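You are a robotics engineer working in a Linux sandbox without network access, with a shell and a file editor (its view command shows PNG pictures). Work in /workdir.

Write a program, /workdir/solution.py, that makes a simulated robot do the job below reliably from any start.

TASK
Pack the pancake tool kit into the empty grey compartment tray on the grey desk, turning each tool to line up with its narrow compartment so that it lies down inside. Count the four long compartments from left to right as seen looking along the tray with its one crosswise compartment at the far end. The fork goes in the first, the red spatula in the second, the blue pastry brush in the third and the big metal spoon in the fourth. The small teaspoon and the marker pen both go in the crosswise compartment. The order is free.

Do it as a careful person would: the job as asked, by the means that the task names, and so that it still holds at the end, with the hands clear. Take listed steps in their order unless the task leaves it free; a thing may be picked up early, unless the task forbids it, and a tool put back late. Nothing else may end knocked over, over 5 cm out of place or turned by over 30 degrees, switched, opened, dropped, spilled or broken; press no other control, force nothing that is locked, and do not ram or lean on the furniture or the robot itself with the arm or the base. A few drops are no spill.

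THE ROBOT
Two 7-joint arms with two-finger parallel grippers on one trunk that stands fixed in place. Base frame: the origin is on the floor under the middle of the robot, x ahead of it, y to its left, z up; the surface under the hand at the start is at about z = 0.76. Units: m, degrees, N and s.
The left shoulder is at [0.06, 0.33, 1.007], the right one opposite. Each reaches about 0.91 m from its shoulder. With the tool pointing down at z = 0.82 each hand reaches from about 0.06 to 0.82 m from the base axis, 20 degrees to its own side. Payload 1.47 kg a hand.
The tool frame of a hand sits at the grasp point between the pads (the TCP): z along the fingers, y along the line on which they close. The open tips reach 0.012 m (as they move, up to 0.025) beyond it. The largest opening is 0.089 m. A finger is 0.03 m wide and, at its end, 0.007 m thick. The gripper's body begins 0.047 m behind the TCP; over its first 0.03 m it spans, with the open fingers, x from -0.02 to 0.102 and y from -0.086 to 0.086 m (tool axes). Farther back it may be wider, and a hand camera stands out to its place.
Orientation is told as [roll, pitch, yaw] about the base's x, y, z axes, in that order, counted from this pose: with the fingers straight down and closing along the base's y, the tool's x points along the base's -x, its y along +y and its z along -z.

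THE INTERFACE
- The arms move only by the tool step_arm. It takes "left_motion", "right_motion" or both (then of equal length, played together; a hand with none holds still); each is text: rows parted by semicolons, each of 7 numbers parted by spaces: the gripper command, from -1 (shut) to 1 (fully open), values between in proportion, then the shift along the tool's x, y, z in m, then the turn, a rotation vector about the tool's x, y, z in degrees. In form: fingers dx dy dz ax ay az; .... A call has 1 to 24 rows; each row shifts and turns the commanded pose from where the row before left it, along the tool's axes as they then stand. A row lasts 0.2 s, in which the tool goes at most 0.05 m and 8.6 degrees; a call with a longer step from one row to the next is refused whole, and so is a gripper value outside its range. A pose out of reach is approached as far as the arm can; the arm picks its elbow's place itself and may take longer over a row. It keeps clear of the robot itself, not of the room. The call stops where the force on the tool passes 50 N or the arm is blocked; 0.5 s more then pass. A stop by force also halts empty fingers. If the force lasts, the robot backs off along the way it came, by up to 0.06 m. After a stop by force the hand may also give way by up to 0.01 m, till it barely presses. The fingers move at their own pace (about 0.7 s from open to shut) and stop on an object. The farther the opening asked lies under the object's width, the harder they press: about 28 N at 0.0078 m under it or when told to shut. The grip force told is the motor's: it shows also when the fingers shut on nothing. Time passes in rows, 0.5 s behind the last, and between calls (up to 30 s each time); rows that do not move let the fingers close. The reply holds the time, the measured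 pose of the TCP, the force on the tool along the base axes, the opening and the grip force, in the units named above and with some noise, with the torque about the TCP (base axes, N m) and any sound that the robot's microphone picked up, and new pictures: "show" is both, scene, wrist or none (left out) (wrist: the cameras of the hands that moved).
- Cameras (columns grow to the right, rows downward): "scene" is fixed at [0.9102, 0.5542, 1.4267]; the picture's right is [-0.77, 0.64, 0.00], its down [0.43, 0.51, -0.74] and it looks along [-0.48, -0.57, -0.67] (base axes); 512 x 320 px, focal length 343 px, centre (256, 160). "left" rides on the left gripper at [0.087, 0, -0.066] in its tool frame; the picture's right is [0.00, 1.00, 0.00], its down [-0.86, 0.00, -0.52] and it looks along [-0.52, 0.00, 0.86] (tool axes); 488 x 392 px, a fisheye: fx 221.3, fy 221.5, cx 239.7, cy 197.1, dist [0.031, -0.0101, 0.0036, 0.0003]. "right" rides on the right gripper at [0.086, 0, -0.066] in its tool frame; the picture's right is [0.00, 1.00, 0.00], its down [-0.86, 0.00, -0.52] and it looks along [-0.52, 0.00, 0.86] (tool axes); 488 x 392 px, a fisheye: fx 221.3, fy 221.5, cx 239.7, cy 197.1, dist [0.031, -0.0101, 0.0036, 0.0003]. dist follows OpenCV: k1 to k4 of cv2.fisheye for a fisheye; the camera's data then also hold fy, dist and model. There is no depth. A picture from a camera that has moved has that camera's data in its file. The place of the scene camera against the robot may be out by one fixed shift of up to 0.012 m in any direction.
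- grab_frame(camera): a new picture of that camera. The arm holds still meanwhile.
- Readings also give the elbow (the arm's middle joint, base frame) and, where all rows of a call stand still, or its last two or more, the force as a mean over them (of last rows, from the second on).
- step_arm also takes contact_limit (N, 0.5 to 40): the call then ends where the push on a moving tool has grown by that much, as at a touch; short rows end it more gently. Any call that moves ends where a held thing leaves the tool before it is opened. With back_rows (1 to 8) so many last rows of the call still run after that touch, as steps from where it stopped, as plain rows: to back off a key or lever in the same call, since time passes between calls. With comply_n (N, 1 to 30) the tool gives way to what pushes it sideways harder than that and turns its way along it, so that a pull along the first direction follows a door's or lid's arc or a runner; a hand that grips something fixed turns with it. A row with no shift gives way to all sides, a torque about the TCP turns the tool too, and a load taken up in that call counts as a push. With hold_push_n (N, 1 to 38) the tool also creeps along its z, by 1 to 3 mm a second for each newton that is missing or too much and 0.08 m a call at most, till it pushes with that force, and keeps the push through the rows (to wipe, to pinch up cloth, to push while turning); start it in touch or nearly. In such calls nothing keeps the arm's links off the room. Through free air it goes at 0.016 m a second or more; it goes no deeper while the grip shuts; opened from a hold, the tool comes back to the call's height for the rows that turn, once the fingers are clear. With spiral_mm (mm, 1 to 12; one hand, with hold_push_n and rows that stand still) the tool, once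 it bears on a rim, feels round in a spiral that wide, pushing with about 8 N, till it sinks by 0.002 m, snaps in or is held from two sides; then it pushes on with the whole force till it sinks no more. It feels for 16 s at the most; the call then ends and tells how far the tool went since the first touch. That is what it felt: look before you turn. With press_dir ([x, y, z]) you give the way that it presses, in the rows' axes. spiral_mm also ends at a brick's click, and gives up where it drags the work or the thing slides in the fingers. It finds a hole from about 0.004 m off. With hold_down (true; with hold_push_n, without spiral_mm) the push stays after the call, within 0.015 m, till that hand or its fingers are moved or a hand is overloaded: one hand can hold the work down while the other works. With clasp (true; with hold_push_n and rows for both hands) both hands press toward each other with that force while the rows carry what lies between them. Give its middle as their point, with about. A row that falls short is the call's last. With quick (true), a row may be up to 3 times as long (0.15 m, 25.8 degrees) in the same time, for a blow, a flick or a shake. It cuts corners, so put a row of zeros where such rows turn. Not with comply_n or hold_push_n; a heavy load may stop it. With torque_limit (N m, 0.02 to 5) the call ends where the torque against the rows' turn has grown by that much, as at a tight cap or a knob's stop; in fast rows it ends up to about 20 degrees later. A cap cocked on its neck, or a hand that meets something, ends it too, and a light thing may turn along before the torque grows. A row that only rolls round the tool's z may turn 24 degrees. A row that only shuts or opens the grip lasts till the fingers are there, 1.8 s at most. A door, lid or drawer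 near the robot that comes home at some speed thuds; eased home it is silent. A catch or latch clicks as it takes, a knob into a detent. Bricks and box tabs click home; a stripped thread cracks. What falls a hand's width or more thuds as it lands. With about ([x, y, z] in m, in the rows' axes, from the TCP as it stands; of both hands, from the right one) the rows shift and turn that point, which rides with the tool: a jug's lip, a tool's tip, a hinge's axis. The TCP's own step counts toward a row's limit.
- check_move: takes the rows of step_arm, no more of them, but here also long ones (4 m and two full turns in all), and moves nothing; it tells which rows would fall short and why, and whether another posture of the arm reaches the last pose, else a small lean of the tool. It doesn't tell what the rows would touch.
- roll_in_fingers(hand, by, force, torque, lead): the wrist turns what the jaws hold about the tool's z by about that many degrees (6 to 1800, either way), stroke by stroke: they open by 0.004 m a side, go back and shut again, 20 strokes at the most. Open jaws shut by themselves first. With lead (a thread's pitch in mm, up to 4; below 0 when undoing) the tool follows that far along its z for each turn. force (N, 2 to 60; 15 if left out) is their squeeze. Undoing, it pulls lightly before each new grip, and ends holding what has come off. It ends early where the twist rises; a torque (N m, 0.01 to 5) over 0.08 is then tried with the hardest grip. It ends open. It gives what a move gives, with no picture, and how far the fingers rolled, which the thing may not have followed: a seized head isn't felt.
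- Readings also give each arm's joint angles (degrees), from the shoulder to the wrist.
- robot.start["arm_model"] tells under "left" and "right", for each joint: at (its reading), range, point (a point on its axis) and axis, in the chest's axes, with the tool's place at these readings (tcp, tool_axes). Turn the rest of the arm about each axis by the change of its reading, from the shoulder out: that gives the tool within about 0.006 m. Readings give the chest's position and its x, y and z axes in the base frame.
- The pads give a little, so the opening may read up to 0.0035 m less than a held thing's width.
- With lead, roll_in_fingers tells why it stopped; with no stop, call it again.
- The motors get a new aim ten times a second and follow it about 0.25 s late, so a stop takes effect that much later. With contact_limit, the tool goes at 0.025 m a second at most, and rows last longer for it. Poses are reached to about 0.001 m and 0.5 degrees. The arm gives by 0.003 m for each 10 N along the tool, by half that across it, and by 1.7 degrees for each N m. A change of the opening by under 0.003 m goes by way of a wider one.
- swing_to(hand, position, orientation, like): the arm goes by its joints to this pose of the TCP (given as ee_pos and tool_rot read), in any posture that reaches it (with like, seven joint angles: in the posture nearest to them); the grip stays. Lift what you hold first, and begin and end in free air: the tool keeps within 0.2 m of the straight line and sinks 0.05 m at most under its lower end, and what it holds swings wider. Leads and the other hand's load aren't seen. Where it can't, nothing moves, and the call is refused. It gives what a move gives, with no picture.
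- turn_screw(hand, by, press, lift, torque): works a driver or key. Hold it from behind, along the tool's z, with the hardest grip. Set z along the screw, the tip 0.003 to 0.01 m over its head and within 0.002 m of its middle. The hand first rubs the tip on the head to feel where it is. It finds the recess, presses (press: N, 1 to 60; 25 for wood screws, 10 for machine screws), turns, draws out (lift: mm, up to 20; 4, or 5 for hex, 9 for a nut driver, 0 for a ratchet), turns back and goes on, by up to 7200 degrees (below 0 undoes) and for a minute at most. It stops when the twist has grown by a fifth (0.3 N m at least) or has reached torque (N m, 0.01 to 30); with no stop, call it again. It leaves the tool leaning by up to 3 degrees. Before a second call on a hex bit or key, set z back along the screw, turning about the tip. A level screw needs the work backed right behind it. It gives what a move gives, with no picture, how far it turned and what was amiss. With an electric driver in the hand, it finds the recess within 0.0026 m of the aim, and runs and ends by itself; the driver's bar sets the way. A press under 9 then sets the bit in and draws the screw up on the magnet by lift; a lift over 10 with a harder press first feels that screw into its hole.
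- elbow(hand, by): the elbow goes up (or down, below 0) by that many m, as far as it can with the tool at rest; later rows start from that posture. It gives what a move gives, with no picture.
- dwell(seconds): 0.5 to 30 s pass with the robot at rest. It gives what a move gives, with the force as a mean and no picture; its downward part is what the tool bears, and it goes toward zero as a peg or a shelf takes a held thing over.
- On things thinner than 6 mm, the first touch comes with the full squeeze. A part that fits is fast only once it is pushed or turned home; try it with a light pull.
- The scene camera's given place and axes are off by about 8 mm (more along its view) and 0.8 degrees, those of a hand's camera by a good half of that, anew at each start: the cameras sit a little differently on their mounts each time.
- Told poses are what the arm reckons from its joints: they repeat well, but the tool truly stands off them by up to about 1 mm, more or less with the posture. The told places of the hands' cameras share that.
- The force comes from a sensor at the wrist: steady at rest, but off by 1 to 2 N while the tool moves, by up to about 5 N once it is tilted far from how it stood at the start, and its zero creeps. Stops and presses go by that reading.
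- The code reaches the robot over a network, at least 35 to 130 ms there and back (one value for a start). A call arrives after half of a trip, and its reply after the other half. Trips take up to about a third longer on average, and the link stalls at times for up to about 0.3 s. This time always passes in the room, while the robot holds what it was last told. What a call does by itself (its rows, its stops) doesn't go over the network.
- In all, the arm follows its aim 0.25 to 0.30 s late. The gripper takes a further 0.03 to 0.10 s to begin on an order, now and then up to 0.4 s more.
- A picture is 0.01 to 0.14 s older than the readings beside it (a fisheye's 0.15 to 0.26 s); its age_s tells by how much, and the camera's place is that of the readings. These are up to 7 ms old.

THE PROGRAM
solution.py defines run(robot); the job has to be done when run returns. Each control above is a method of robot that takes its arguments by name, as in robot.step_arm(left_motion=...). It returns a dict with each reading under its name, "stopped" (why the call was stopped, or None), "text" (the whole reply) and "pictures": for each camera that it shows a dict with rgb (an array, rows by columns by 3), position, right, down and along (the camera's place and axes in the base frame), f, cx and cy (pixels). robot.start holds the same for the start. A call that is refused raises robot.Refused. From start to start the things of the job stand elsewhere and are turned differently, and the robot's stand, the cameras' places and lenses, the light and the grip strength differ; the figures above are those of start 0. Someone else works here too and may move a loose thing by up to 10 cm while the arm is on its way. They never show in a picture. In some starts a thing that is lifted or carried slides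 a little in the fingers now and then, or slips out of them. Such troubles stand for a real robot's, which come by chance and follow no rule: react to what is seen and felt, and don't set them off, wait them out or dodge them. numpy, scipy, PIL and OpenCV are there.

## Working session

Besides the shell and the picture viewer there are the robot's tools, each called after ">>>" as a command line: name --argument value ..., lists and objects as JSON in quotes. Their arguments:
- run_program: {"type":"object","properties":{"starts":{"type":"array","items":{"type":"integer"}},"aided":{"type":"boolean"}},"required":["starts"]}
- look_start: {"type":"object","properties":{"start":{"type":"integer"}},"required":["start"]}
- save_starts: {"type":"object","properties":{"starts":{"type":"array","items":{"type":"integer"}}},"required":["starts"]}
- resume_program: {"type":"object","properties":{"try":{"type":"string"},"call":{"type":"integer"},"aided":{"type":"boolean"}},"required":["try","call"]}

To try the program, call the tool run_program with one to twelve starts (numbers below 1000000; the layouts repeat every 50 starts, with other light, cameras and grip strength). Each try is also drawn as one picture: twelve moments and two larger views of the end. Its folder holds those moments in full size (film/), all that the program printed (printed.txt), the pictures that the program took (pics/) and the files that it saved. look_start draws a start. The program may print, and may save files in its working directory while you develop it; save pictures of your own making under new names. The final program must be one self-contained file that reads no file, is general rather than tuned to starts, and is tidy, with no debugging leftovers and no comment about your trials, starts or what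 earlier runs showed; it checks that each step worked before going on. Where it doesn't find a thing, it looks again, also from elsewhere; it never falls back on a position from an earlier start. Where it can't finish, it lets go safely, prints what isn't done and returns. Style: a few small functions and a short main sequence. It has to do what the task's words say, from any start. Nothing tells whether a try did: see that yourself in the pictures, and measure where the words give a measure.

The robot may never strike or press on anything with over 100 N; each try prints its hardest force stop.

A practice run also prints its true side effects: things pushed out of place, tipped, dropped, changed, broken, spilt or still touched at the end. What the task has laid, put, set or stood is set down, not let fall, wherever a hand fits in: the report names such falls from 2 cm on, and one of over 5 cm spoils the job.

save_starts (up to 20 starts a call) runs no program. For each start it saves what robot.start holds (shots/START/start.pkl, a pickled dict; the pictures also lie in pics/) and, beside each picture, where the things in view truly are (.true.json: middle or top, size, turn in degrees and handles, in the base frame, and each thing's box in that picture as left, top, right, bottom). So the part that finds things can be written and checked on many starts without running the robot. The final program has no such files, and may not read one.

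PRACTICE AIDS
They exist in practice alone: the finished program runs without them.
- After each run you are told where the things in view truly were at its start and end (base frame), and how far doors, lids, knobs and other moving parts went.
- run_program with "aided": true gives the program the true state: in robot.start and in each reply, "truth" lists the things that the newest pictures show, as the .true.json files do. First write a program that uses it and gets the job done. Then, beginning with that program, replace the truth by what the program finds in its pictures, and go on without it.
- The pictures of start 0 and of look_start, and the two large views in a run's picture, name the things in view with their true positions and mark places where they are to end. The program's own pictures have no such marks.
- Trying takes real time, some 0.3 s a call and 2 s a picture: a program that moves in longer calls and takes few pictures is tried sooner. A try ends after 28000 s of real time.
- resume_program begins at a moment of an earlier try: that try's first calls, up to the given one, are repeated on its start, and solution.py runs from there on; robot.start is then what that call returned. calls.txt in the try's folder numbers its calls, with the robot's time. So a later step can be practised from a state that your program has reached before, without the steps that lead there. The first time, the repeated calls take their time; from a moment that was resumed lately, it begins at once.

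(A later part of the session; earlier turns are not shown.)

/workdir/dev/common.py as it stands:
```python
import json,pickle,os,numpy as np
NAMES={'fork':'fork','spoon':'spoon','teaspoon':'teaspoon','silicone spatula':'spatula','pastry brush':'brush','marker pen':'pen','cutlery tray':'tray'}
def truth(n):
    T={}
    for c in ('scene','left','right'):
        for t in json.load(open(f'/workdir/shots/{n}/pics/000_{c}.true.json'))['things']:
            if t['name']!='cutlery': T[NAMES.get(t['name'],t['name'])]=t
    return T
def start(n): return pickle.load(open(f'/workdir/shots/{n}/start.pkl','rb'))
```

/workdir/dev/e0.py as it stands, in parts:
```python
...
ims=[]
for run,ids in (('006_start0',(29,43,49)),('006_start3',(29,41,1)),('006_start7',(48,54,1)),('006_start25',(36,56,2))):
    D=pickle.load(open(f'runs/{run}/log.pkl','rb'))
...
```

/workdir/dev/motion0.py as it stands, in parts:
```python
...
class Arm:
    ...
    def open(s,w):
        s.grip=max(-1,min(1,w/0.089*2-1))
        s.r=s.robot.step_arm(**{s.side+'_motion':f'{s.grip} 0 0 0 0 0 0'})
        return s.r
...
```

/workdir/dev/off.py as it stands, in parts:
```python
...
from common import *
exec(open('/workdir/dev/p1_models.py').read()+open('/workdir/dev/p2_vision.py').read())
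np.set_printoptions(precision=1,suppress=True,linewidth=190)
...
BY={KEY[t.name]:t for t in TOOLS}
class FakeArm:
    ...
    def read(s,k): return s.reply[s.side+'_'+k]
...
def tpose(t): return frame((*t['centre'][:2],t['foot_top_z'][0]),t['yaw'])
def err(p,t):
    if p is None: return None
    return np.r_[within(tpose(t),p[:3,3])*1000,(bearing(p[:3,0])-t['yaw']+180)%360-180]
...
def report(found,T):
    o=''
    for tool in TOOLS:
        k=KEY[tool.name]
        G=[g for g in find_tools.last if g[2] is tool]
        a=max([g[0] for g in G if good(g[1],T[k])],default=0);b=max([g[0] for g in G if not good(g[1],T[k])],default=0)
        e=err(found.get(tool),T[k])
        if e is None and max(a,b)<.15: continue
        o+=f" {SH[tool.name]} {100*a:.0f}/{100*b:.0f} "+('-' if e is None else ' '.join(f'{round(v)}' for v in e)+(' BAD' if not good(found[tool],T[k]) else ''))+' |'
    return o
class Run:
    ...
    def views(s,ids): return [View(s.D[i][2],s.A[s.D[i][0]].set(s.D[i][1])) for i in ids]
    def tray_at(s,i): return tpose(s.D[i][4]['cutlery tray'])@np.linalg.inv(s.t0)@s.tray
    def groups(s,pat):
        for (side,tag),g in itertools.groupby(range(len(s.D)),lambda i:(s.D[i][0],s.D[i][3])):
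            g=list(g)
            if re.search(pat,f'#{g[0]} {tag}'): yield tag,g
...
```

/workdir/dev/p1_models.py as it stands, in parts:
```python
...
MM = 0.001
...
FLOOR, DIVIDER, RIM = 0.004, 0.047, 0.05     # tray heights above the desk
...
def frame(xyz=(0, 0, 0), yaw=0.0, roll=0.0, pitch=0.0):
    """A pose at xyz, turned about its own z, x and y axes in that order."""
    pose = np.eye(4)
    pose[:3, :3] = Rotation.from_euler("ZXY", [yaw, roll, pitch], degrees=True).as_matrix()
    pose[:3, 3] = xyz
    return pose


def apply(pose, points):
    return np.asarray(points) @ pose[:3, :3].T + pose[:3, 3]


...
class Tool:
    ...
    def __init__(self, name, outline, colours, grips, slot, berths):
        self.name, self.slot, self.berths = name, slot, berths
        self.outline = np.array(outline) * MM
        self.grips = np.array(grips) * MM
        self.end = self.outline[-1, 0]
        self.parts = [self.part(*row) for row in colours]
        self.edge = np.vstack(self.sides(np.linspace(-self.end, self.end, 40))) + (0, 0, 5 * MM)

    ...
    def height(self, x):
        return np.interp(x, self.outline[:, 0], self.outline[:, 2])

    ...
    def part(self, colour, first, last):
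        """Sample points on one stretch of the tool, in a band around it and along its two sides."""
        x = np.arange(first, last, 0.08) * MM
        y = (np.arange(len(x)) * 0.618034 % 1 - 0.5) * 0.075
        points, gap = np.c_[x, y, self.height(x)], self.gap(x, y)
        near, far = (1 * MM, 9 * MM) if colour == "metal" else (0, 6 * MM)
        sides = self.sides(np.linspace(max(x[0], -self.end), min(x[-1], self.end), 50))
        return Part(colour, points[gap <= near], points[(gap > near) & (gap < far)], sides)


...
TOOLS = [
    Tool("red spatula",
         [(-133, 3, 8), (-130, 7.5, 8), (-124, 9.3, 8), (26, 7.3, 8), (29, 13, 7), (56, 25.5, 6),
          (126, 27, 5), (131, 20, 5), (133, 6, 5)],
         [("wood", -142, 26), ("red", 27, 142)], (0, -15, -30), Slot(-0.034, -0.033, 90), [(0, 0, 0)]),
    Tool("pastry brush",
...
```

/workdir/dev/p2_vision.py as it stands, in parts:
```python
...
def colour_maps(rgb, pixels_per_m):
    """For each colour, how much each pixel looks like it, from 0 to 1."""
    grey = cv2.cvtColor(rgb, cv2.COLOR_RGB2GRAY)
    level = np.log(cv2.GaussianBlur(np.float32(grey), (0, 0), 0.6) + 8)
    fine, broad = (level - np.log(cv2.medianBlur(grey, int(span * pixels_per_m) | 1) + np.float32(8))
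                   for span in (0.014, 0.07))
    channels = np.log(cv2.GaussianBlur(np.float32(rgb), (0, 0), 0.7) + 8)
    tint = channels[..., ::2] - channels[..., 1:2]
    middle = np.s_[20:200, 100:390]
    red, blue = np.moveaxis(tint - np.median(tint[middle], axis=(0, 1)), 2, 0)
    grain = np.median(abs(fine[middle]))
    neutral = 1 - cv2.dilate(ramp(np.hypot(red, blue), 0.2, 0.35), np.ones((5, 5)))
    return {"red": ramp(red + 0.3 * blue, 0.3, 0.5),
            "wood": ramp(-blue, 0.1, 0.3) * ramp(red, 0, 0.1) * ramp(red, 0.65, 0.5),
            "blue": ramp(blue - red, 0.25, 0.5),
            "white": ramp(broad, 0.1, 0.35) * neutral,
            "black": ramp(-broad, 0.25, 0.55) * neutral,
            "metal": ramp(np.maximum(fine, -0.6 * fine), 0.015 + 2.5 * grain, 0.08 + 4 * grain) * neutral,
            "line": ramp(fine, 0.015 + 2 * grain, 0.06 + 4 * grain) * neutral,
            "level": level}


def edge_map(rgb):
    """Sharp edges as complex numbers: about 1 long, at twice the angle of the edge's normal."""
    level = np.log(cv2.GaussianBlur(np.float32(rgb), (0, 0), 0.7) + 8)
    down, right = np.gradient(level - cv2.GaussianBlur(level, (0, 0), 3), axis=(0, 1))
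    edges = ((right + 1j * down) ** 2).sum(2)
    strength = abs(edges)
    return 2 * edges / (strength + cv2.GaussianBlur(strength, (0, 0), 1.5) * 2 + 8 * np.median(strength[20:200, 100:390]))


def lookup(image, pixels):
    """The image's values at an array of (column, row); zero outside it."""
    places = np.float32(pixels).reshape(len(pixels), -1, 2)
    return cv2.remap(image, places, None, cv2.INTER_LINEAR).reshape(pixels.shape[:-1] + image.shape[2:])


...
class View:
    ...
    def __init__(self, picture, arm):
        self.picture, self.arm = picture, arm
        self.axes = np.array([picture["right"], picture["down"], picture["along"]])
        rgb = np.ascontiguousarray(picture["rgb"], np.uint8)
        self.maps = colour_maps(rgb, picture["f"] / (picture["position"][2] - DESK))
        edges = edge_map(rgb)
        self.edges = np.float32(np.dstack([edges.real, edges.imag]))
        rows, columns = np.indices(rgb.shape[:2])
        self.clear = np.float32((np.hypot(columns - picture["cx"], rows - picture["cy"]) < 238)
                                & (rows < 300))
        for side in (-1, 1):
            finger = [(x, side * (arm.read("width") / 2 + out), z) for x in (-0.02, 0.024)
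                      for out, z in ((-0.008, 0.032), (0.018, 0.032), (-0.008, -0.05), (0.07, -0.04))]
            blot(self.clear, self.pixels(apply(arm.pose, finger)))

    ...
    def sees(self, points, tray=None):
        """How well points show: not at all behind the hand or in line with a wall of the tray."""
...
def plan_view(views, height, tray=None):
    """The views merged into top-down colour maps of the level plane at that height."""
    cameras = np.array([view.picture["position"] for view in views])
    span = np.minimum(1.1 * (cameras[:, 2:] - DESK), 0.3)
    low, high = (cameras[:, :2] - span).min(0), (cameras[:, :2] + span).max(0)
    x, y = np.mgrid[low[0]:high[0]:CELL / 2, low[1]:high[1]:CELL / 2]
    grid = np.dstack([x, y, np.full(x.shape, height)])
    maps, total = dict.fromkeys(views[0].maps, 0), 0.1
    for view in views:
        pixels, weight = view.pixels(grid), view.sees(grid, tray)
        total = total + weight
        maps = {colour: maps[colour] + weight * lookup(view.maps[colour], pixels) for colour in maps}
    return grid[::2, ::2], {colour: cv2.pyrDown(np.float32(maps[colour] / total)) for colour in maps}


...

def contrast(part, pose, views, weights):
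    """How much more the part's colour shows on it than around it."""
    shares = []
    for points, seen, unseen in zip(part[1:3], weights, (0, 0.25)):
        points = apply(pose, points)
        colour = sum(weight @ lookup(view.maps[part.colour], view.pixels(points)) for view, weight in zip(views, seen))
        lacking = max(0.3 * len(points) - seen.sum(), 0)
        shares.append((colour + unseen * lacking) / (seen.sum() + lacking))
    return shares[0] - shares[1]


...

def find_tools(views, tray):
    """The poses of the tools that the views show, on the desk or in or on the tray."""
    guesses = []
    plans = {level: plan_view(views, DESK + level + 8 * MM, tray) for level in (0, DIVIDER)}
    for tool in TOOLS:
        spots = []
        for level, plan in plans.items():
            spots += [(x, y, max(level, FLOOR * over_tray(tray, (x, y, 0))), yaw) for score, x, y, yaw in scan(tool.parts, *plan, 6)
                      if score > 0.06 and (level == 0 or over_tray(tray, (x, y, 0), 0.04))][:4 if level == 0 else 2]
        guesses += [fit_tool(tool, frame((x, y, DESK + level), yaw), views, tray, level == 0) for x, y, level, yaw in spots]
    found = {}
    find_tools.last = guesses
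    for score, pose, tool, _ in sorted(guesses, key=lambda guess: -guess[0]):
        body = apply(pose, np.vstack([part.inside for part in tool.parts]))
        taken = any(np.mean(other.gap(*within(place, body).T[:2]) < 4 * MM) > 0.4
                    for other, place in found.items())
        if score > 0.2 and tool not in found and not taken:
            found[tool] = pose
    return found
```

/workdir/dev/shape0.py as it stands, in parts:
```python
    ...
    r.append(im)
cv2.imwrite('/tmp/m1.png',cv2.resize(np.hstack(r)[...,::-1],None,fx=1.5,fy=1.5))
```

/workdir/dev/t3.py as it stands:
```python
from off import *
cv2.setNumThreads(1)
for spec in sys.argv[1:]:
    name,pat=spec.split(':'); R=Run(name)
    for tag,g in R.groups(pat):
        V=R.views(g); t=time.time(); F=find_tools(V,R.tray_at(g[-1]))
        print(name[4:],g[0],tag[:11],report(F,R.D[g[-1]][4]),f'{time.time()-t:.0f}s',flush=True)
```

View /tmp/m0.png

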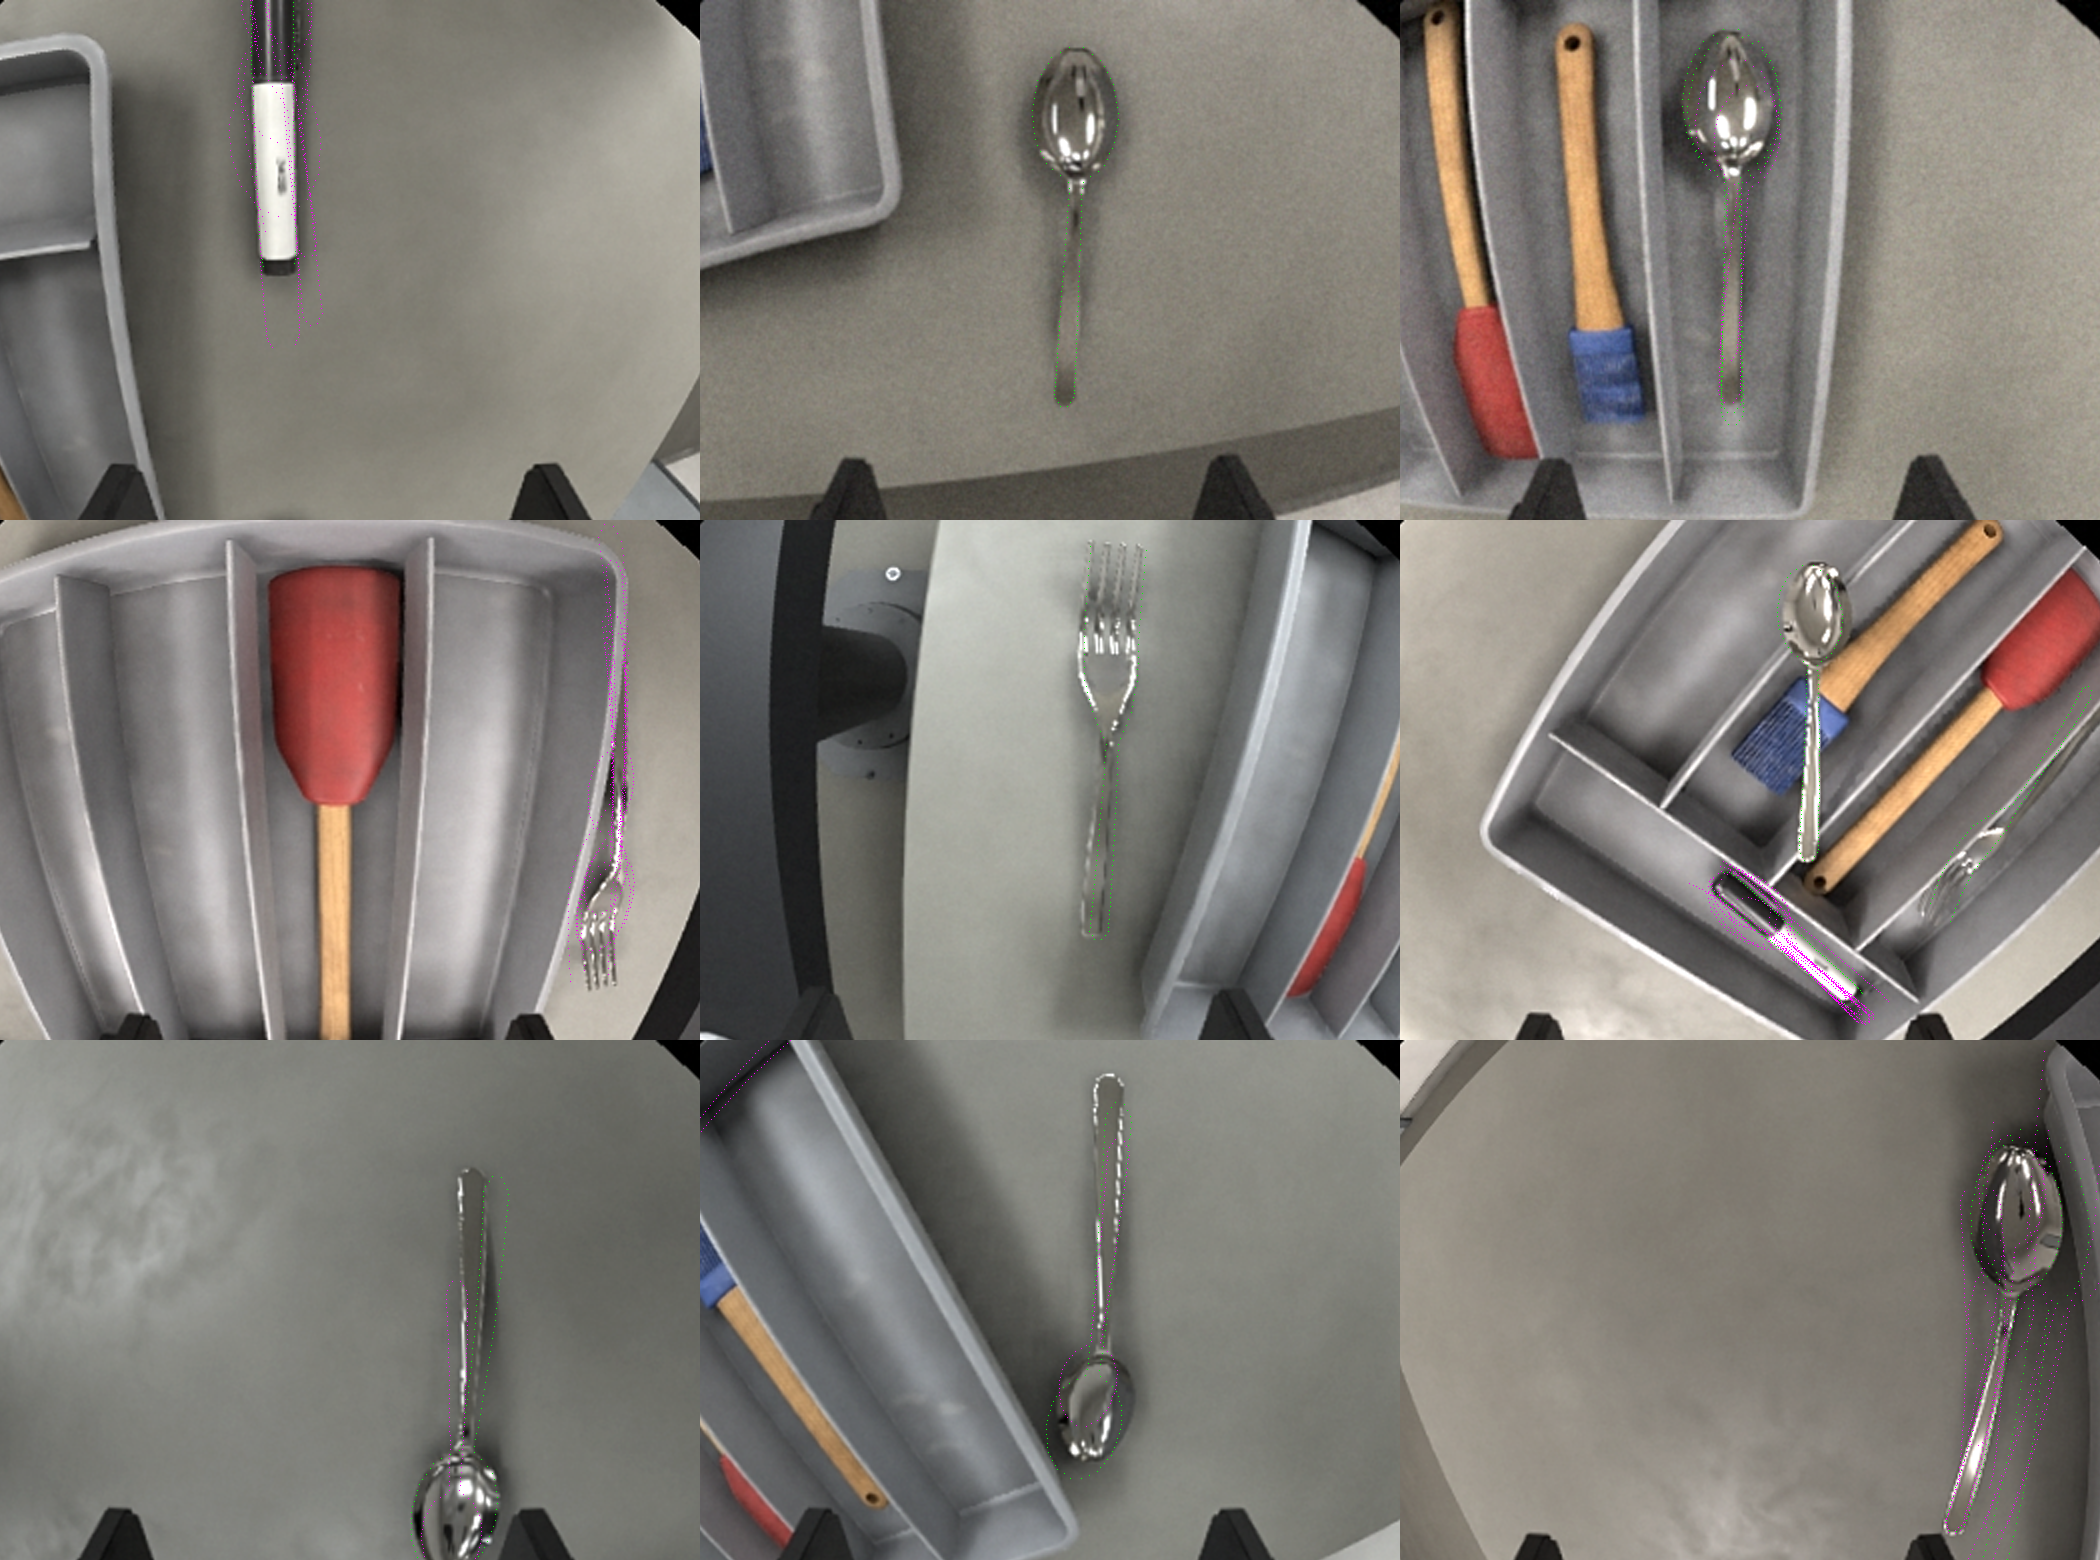

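```bash
cd /workdir; python - <<'E'
s=open('dev/p2_vision.py').read()
a=s.index('def contrast('); b=s.index('def find_tools(')
s=s[:a]+'''def nudged(pose, change):
    """The pose shifted by x, y, z in mm and turned by yaw, roll, pitch."""
    return pose @ frame(change[:3] * MM, *change[3:])


def likeness(tool, pose, changes, views, tray):
    """How well the tool's colours and outline match the views, for many small changes of its pose."""
    nearby = np.array([pose] + [nudged(pose, change) for change in np.eye(6)])

    def mean(colour, points, unseen=0.0):
        places = points @ nearby[:, :3, :3].swapaxes(1, 2) + nearby[:, None, :3, 3]
        total = seen = 0
        for view in views:
            pixels, weight = view.pixels(places), view.sees(places[0], tray)
            values = lookup(view.maps[colour], np.tensordot(np.float32(np.c_[1 - changes.sum(1), changes]), np.float32(pixels), 1))
            if colour == "edge":
                normal = 2 * np.arctan2(*np.gradient(pixels[0], axis=0).T)
                values = values[..., 0] * np.cos(normal) - values[..., 1] * np.sin(normal)
            total, seen = total + values @ np.float32(weight), seen + weight.sum()
        lacking = max(0.4 * len(points) - seen, 0)
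        return (total + unseen * lacking) / (seen + lacking)

    colours = [mean(part.colour, part.inside) - mean(part.colour, part.around, 0.25) for part in tool.parts]
    sides = [mean("edge", side) for part in tool.parts for side in part.sides]
    overrun = np.mean([mean("edge", side, 0.1) for side in tool.overrun], axis=0)
    likeness.last = np.array(colours + sides + [overrun])[:, 0]
    cues = np.logaddexp(0, 30 * np.array(colours + sides)) / 30
    return np.exp(np.log(cues).mean(0)) * (1 - np.maximum(overrun, 0))


def fit_tool(tool, pose, views, tray, spread):
    """Search around a pose, by about spread at first, for the one that fits best; gives (score, pose)."""
    random, scatter = np.random.default_rng(0), np.diag(np.square(spread))
    for count in (600, 300, 300, 200, 200, 200):
        changes = np.vstack([np.zeros(6), random.multivariate_normal(np.zeros(6), scatter, count)])
        best = changes[np.argsort(-likeness(tool, pose, changes, views, tray))[:15]]
        pose, scatter = nudged(pose, best[0]), 0.2 * scatter + np.cov(best.T)
    return likeness(tool, pose, np.zeros((1, 6)), views, tray)[0], pose, tool, likeness.last


'''+s[b:]
s=s.replace('''views, tray, level == 0) for x, y, level, yaw in spots]''','''views, tray, (4, 2.5, 0, 2.5, 6, 0) if level < DIVIDER else (4, 2.5, 5, 2.5, 6, 4))
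                    for x, y, level, yaw in spots]''')
s=s.replace('''        edges = edge_map(rgb)
        self.edges = np.float32(np.dstack([edges.real, edges.imag]))
''','')
s=s.replace('''    return 2 * edges / (strength + cv2.GaussianBlur(strength, (0, 0), 1.5) * 2 + 8 * np.median(strength[20:200, 100:390]))''','''    edges *= 2 / (strength + cv2.GaussianBlur(strength, (0, 0), 1.5) * 2 + 8 * np.median(strength[20:200, 100:390]))
    return np.float32(np.dstack([edges.real, edges.imag]))''')
s=s.replace('''            "level": level}''','''            "level": level, "edge": edge_map(rgb)}''')
s=s.replace('''dict.fromkeys(views[0].maps, 0), 0.1''','''dict.fromkeys(views[0].maps.keys() - {"edge", "level"}, 0), 0.1''')
open('dev/p2_vision.py','w').write(s)
s=open('dev/p1_models.py').read()
s=s.replace('''        self.edge = np''','''        self.overrun = self.sides(np.linspace(8, 28, 20) * MM - self.end) - (32 * MM, 0, 0)
        self.edge = np''').replace('np.arange(first, last, 0.08)','np.arange(first, last, 0.11)')
open('dev/p1_models.py','w').write(s)
E
cat > dev/shape1.py <<'E'
from off import *
np.set_printoptions(precision=2)
acc={t:[0,0,0,0] for t in TOOLS}
for name in ('006_start0','006_start3','006_start7','006_start25'):
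    R=Run(name)
    for tag,g in R.groups('close'):
        k=tag[6:]; tool=BY[k]; T=R.D[g[-1]][4]
        if T[k]['tilt']>3: continue
        V=R.views(g); t=time.time(); s,p,_,c=fit_tool(tool,tpose(T[k]),V,R.tray_at(g[0]),(3,2,0,2,0,0))
        print(name,k,round(s,2),c,err(p,T[k]),round(time.time()-t,2))
        x,y=np.meshgrid(np.arange(-140,140,1/6)*MM,np.arange(-32,32,1/6)*MM); P=apply(p,np.dstack([x,y,tool.height(x)]))
        for v in V:
            px=v.pixels(P); w=lookup(v.clear,px); a=acc[tool]
            a[0]+=w*lookup(np.hypot(*v.maps['edge'].transpose(2,0,1)),px); a[1]+=w
            rgb=np.float32(v.picture['rgb']); a[2]+=w[...,None]*lookup(rgb*110/np.median(rgb[20:200,100:390]),px)
ims=[]
for t,a in acc.items():
    for im in (np.dstack([a[0]/(a[1]+1e-3)*330]*3),a[2][...,::-1]/(a[1][...,None]+1e-3)):
        im=np.clip(im,0,255).astype(np.uint8).copy()
        for side in t.sides(np.arange(-t.end,t.end+MM,2*MM)):
            for p in side: cv2.circle(im,(int(round((p[0]*1000+140)*6)),int(round((p[1]*1000+32)*6))),1,(0,0,255),-1)
        for x in range(-130,131,10): cv2.putText(im,str(x),((x+140)*6-8,192-int(t.outline[:,1].max()*6000)-12),0,.35,(0,255,255))
        h=int(t.outline[:,1].max()*6000)+24; ims.append(im[192-h:192+h-10])
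cv2.imwrite('/tmp/m0.png',np.vstack(ims[4:10])[:,200:1480]); cv2.imwrite('/tmp/m1.png',np.vstack(ims[:4]+ims[10:]))
E
OMP_NUM_THREADS=1 python dev/shape1.py
```

```text
006_start0 silicone spatula 0.78 [ 0.78  0.86  0.88  0.88  0.66  0.68 -0.05] [-1.72  0.03  0.   -0.26] 0.09
006_start0 pastry brush 0.73 [ 0.87  0.75  0.83  0.9   0.55  0.58 -0.04] [-1.41  0.45  0.   -0.14] 0.07
006_start0 marker pen 0.71 [ 0.92  0.33  0.83  0.96  0.58  0.87 -0.  ] [ 1.67  1.75  0.   -0.7 ] 0.06
006_start0 fork 0.44 [0.39 0.41 0.31 0.59 0.52 0.48 0.  ] [0.18 0.3  0.   0.08] 0.08
006_start0 teaspoon 0.34 [0.22 0.42 0.35 0.24 0.51 0.42 0.02] [-0.88  0.67  0.   -0.59] 0.06
006_start0 spoon 0.34 [ 0.09  0.43  0.36  0.47  0.5   0.45 -0.01] [ 0.14  0.28  0.   -0.22] 0.08
006_start3 silicone spatula 0.76 [ 0.72  0.87  0.73  0.87  0.61  0.79 -0.04] [-1.5  -0.33  0.   -0.18] 0.19
006_start3 pastry brush 0.73 [ 0.84  0.79  0.88  0.76  0.64  0.54 -0.05] [-0.8  -0.04  0.   -0.12] 0.11
006_start3 marker pen 0.75 [ 0.86  0.47  0.82  0.92  0.68  0.82 -0.  ] [-0.26  0.83  0.    0.24] 0.11
006_start3 fork 0.31 [ 0.16  0.32  0.43  0.38  0.3   0.34 -0.  ] [-2.24 -1.05  0.    0.19] 0.18
006_start3 teaspoon 0.38 [0.25 0.47 0.32 0.55 0.44 0.32 0.  ] [ 0.12 -0.19  0.    0.13] 0.1
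006_start3 spoon 0.37 [ 0.16  0.54  0.6   0.4   0.35  0.37 -0.03] [1.42 0.13 0.   0.13] 0.13
006_start3 spoon 0.38 [ 0.21  0.47  0.34  0.5   0.41  0.44 -0.01] [ 3.1   0.65  0.   -0.4 ] 0.1
006_start3 spoon 0.53 [ 0.58  0.37  0.54  0.67  0.53  0.52 -0.01] [ 2.25 -1.6   0.    0.54] 0.12
006_start7 silicone spatula 0.71 [ 0.76  0.82  0.73  0.84  0.56  0.59 -0.02] [-2.34 -0.01  0.   -0.43] 0.08
006_start7 pastry brush 0.73 [ 0.87  0.74  0.74  0.8   0.63  0.61 -0.  ] [-0.68  0.87  0.   -0.16] 0.07
006_start7 marker pen 0.7 [ 0.89  0.55  0.87  0.84  0.45  0.71 -0.02] [ 0.82  0.65  0.   -0.49] 0.05
006_start7 fork 0.38 [ 0.36  0.32  0.47  0.46  0.41  0.31 -0.01] [ 2.75 -0.97  0.    0.44] 0.06
006_start7 fork 0.4 [ 0.34  0.34  0.5   0.49  0.51  0.28 -0.01] [ 1.06 -0.62  0.    0.94] 0.09
006_start7 teaspoon 0.33 [0.22 0.48 0.44 0.21 0.42 0.31 0.  ] [-1.05 -0.9   0.    0.85] 0.06
006_start7 spoon 0.39 [ 0.19  0.47  0.47  0.49  0.52  0.31 -0.02] [ 2.14  0.92  0.   -0.5 ] 0.07
006_start25 silicone spatula 0.74 [ 0.77  0.81  0.82  0.86  0.6   0.61 -0.07] [-1.9  -0.07  0.   -0.89] 0.12
006_start25 pastry brush 0.73 [ 0.83  0.86  0.81  0.8   0.51  0.62 -0.  ] [-1.33 -0.14  0.    0.28] 0.06
006_start25 marker pen 0.65 [ 0.82  0.43  0.77  0.85  0.58  0.55 -0.01] [1.06 1.29 0.   0.1 ] 0.05
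006_start25 fork 0.41 [ 0.47  0.34  0.45  0.39  0.5   0.33 -0.19] [-2.14  0.7   0.   -0.69] 0.06
006_start25 teaspoon 0.36 [ 0.25  0.54  0.41  0.21  0.32  0.54 -0.01] [ 0.69 -0.68  0.   -0.64] 0.06
006_start25 teaspoon 0.33 [ 0.23  0.54  0.29  0.24  0.29  0.56 -0.  ] [ 0.35  0.01  0.   -1.07] 0.06
006_start25 teaspoon 0.36 [ 0.28  0.54  0.28  0.27  0.33  0.57 -0.03] [ 0.17 -0.06  0.   -0.87] 0.06
006_start25 spoon 0.39 [ 0.53  0.41  0.32  0.45  0.26  0.42 -0.03] [-1.01  0.33  0.    0.3 ] 0.07
```

View /tmp/m0.png

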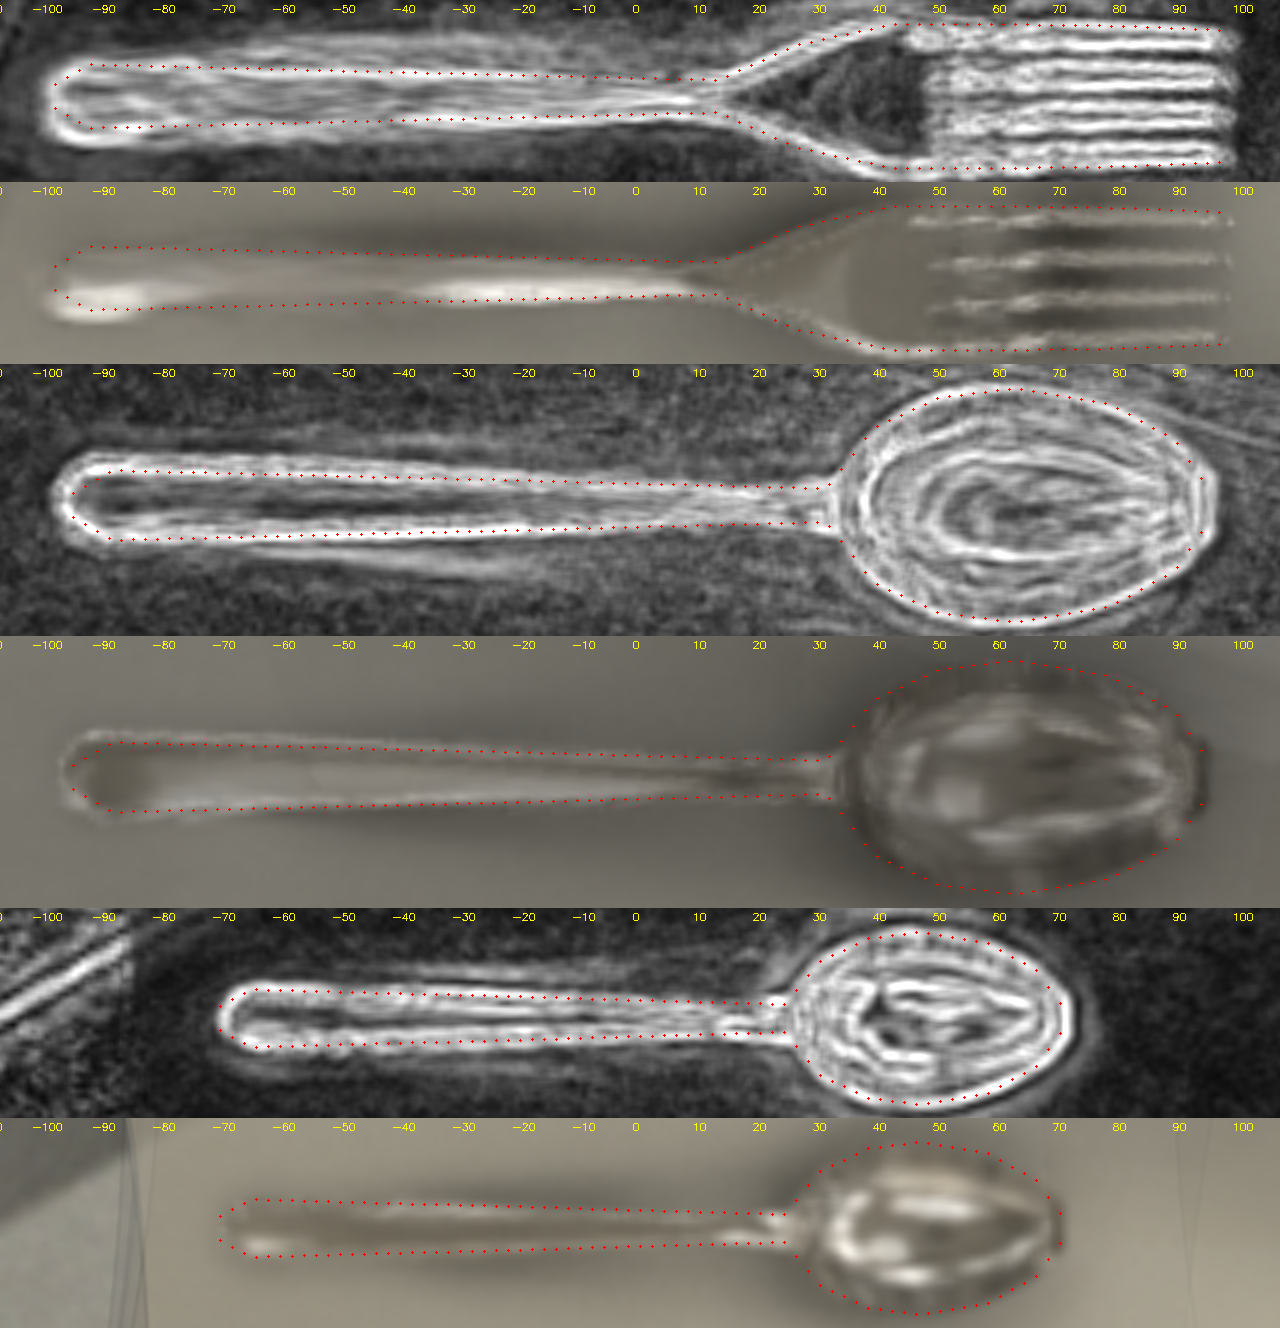

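View /tmp/m1.png

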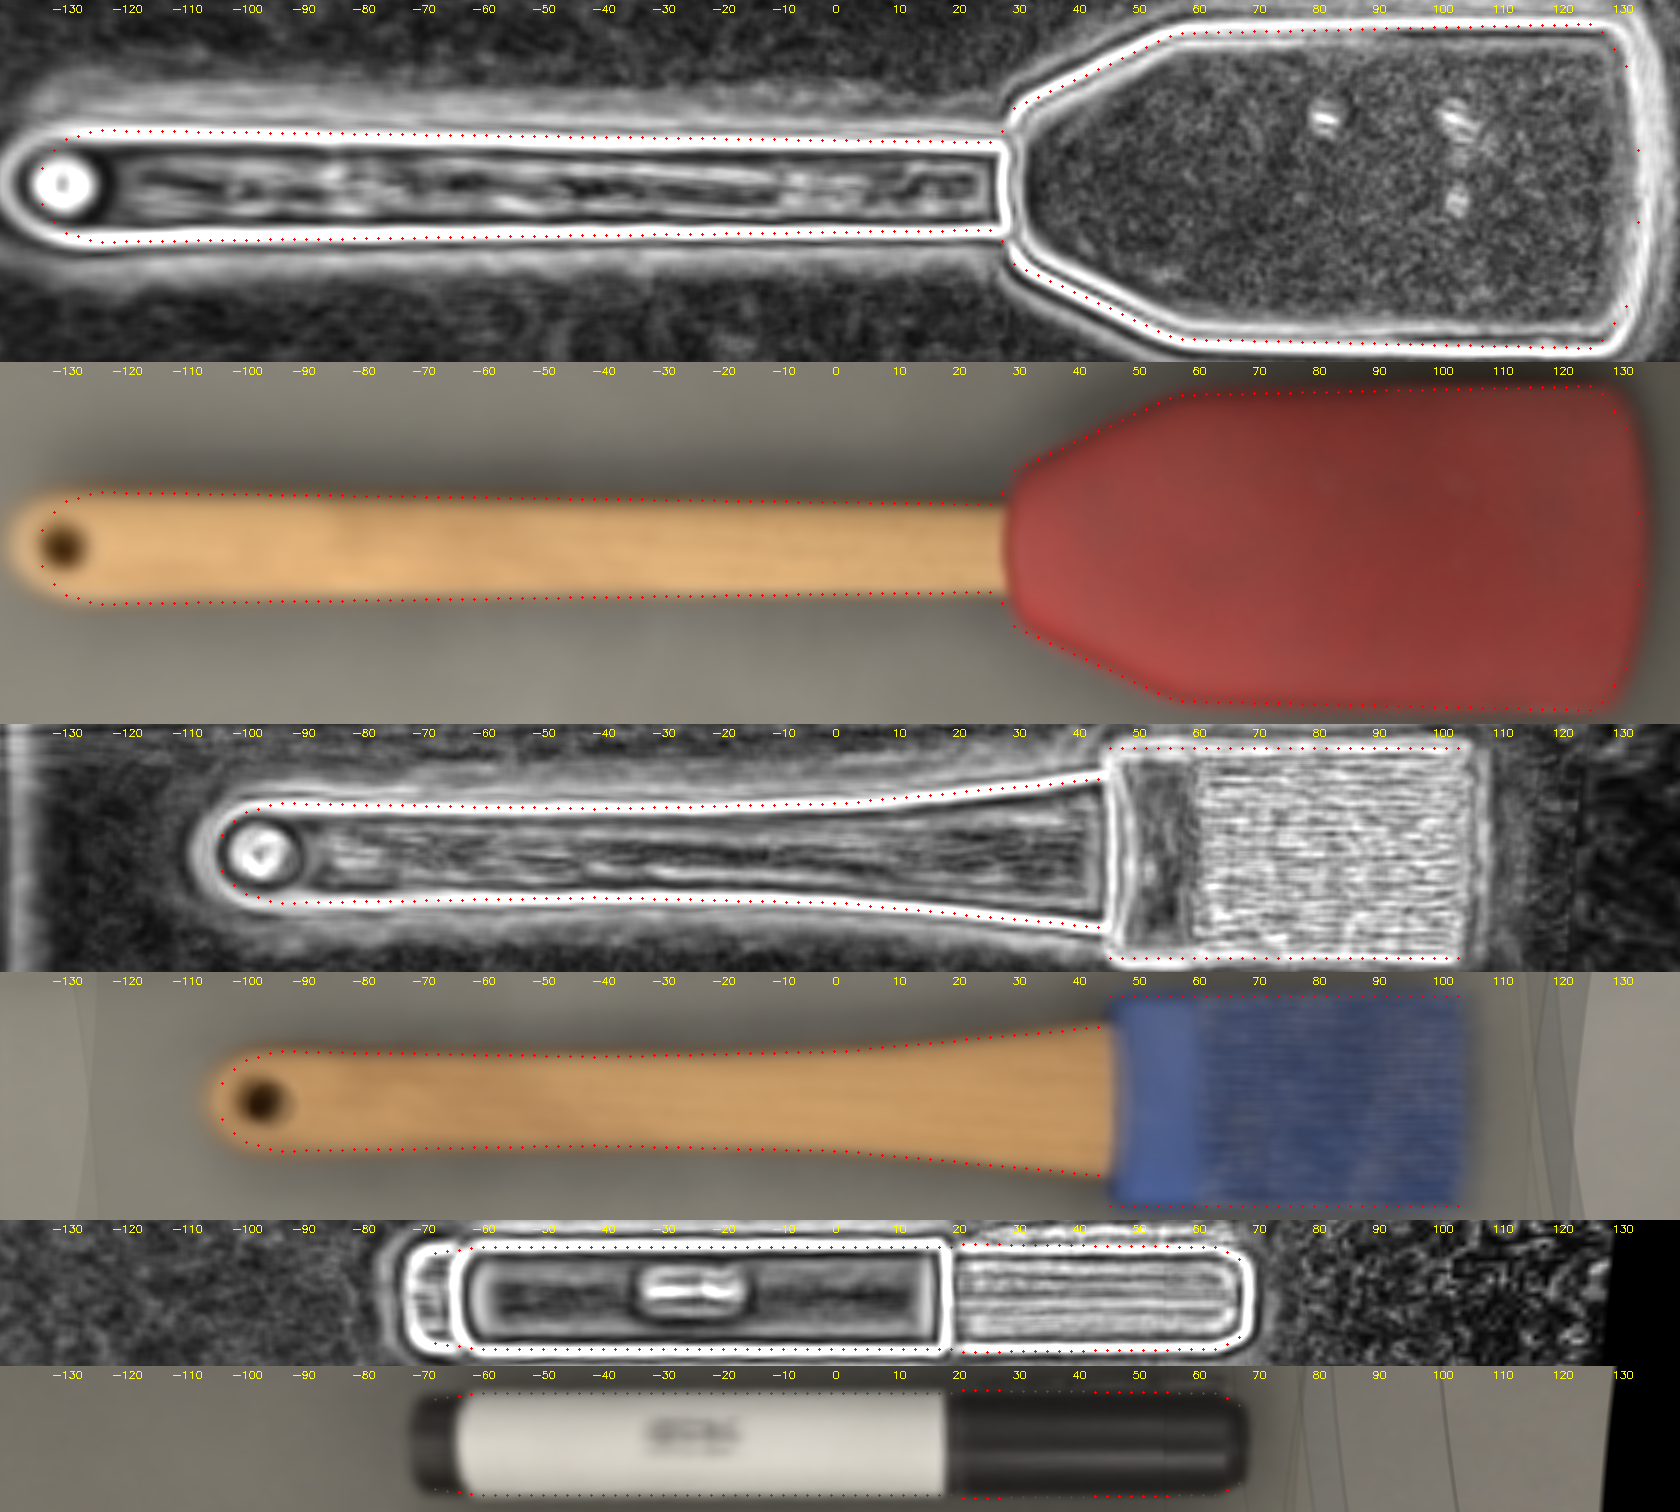

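```bash
cd /workdir; sed -i 's/max(a,b)<.15/max(a,b)<.22/' dev/off.py; sed -i 's/if score > 0.2 and/if score > 0.24 and/' dev/p2_vision.py; export OMP_NUM_THREADS=1; P='survey|close (fo|te|sp)|check (fo|te|sp|ma)'; python dev/t3.py "006_start0:$P" "006_start7:$P" > /tmp/a.txt & python dev/t3.py "006_start3:$P" "006_start25:$P" >/tmp/b.txt; wait; cat /tmp/a.txt /tmp/b.txt
```

```text
start0 0 survey  fork 37/27 -2 2 0 0 | spoon 0/25 273 194 61 89 BAD | tea 32/30 -2 -1 0 -3 | pen 62/44 4 1 0 0 | 21s
start0 4 survey  spat 76/14 -1 0 0 0 | brush 68/16 -3 0 0 0 | fork 0/24 - | spoon 24/22 - | tea 0/32 - | pen 73/32 2 -1 0 0 | 27s
start0 28 check marke  brush 44/37 4 0 0 0 | fork 0/36 - | spoon 0/31 - | tea 0/33 285 372 4 -27 BAD | pen 51/29 -3 -1 22 0 | 7s
start0 29 close fork  spat 63/46 -1 -1 0 0 | fork 44/27 0 1 0 0 | spoon 0/30 - | tea 39/27 0 2 0 0 | 8s
start0 35 check fork  spat 60/54 2 0 0 0 | brush 20/27 -11 -21 32 3 BAD | fork 31/23 1 3 0 0 | tea 0/24 - | 7s
start0 36 close teasp  tea 34/17 -1 0 0 -1 | 8s
start0 42 check teasp  spat 52/38 -1 0 0 0 | fork 40/30 10 -4 14 -2 | spoon 0/30 325 277 4 91 BAD | tea 24/32 -74 -6 29 -180 BAD | pen 67/51 3 1 0 0 | 6s
start0 43 close spoon  fork 0/23 - | spoon 34/8 1 -1 0 0 | tea 0/32 -136 299 30 -167 BAD | 7s
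start0 49 check spoon  spat 31/33 -13 26 42 -1 BAD | brush 66/36 1 -2 0 0 | fork 0/26 - | spoon 34/17 0 2 6 0 | tea 0/31 - | 5s
start7 0 survey  fork 32/35 -1 1 0 0 | spoon 37/29 1 0 0 0 | tea 34/36 -1 0 0 2 | pen 67/40 2 -1 0 0 | 18s
start7 4 survey  spat 78/14 -1 0 0 0 | brush 69/15 -2 1 0 -1 | spoon 9/22 - | tea 0/36 - | pen 74/28 1 3 0 -1 | 23s
start7 28 check marke  spat 28/30 23 -16 31 -6 BAD | brush 58/4 6 -3 17 -1 | fork 0/25 - | spoon 0/23 - | tea 0/28 - | pen 61/21 1 2 0 0 | 7s
start7 29 close fork  brush 19/26 - | fork 41/29 0 0 0 1 | spoon 0/30 447 -87 5 8 BAD | tea 45/26 2 3 0 3 | pen 0/33 189 -251 -4 -1 BAD | 6s
start7 34 close fork  fork 42/29 1 -1 0 1 | spoon 0/30 - | tea 46/23 1 3 0 4 | pen 0/34 190 -251 -4 -3 BAD | 5s
start7 40 check fork  spat 61/56 0 -2 0 -1 | brush 20/31 -5 19 28 -4 BAD | fork 50/18 0 1 0 1 | spoon 0/34 - | tea 0/29 - | 4s
start7 41 close teasp  fork 0/37 -91 -366 -4 98 BAD | spoon 0/37 - | tea 33/24 -1 -1 0 1 | pen 0/38 284 -230 -4 -160 BAD | 4s
start7 47 check teasp  spat 52/39 -3 2 0 -1 | fork 37/31 3 1 0 0 | spoon 0/30 - | tea 30/28 0 1 0 -2 | pen 0/25 -24 1 0 172 BAD | 4s
start7 48 close spoon  fork 0/27 - | spoon 39/11 2 0 0 -1 | tea 0/24 - | 3s
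start7 54 check spoon  spat 36/45 6 -35 49 -2 BAD | brush 70/59 -1 2 0 0 | fork 0/34 4 -170 0 5 BAD | spoon 32/24 - | tea 0/35 -170 144 51 96 BAD | pen 0/27 - | 4s
start3 0 survey  fork 43/27 4 1 0 -1 | spoon 38/29 0 0 0 0 | tea 40/37 1 -1 0 1 | pen 51/32 0 6 1 0 | 21s
start3 4 survey  spat 77/15 -1 0 0 0 | brush 73/12 -1 -1 0 0 | fork 41/30 1 0 0 1 | spoon 41/25 1 1 0 0 | tea 0/33 - | pen 70/39 2 4 0 0 | 25s
start3 28 check marke  spat 45/23 -2 -1 0 0 | fork 0/30 - | spoon 0/23 - | tea 0/33 - | pen 70/19 0 0 3 0 | 7s
start3 29 close fork  spat 34/39 -16 -26 40 -3 BAD | fork 31/22 -2 -1 0 0 | tea 0/32 48 -321 42 -91 BAD | pen 0/25 -251 -274 -1 -101 BAD | 10s
start3 35 check fork  spat 64/58 2 0 0 0 | fork 38/29 3 1 0 1 | spoon 0/28 - | tea 0/32 - | pen 0/39 -205 -205 -2 90 BAD | 7s
start3 36 close teasp  fork 0/24 -168 -92 41 94 BAD | spoon 0/26 - | tea 38/16 0 -1 0 0 | 8s
start3 41 close teasp  spat 69/9 -1 -3 0 0 | brush 62/12 0 1 0 0 | fork 22/42 - | spoon 0/41 - | tea 45/35 0 -3 3 0 | pen 63/26 0 7 4 0 | 10s
start3 47 check teasp  brush 72/56 -2 1 0 1 | fork 0/37 170 -108 60 -94 BAD | spoon 0/33 - | tea 44/30 -1 -3 3 0 | pen 68/62 -1 3 3 0 | 4s
start3 48 close spoon  fork 0/25 - | spoon 38/11 1 1 0 1 | tea 0/22 - | pen 0/24 - | 5s
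start3 53 close spoon  brush 20/32 -12 -35 46 6 BAD | fork 0/29 - | spoon 38/20 3 1 0 0 | tea 0/26 28 -50 3 -161 BAD | 8s
start3 58 close spoon  brush 43/35 3 2 0 1 | fork 0/37 -42 -245 1 -2 BAD | spoon 53/30 2 -2 0 0 | tea 0/30 - | pen 0/28 - | 6s
start25 0 survey  fork 34/25 -1 -1 0 -1 | spoon 34/23 -1 1 0 -1 | tea 37/23 -1 0 0 0 | pen 0/27 -530 -542 -1 -138 BAD | 21s
start25 4 survey  spat 78/0 -1 0 0 -1 | brush 68/9 -1 -2 0 1 | fork 0/25 - | spoon 0/23 - | tea 0/32 - | pen 64/40 1 3 0 0 | 22s
start25 28 check marke  brush 46/37 5 -1 0 0 | fork 0/35 - | spoon 0/25 - | tea 0/29 - | pen 52/20 1 3 3 -1 | 6s
start25 29 close fork  fork 41/22 -2 1 0 -1 | spoon 0/25 - | tea 17/23 - | pen 0/25 -311 -352 -1 89 BAD | 4s
start25 35 check fork  spat 61/54 2 0 0 1 | tea 19/25 - | pen 0/31 -313 -195 0 83 BAD | 3s
start25 36 close teasp  fork 0/22 - | spoon 0/22 - | tea 36/8 1 -2 0 0 | pen 0/26 -374 -148 -1 113 BAD | 4s
start25 39 close teasp  spoon 0/22 - | tea 34/9 0 0 0 -1 | pen 0/26 -368 -139 -1 97 BAD | 4s
start25 42 close teasp  spoon 0/23 - | tea 36/13 0 0 0 -1 | pen 0/26 -369 -149 -1 110 BAD | 4s
start25 45 close spoon  fork 0/31 - | spoon 40/12 -1 3 0 0 | tea 0/25 - | 4s
start25 50 close spoon  fork 0/28 - | spoon 42/11 0 2 6 0 | tea 0/27 - | 3s
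start25 56 check spoon  brush 73/34 1 -1 0 0 | fork 0/28 - | spoon 30/18 - | tea 0/32 195 -272 60 23 BAD | pen 0/24 - | 3s
```

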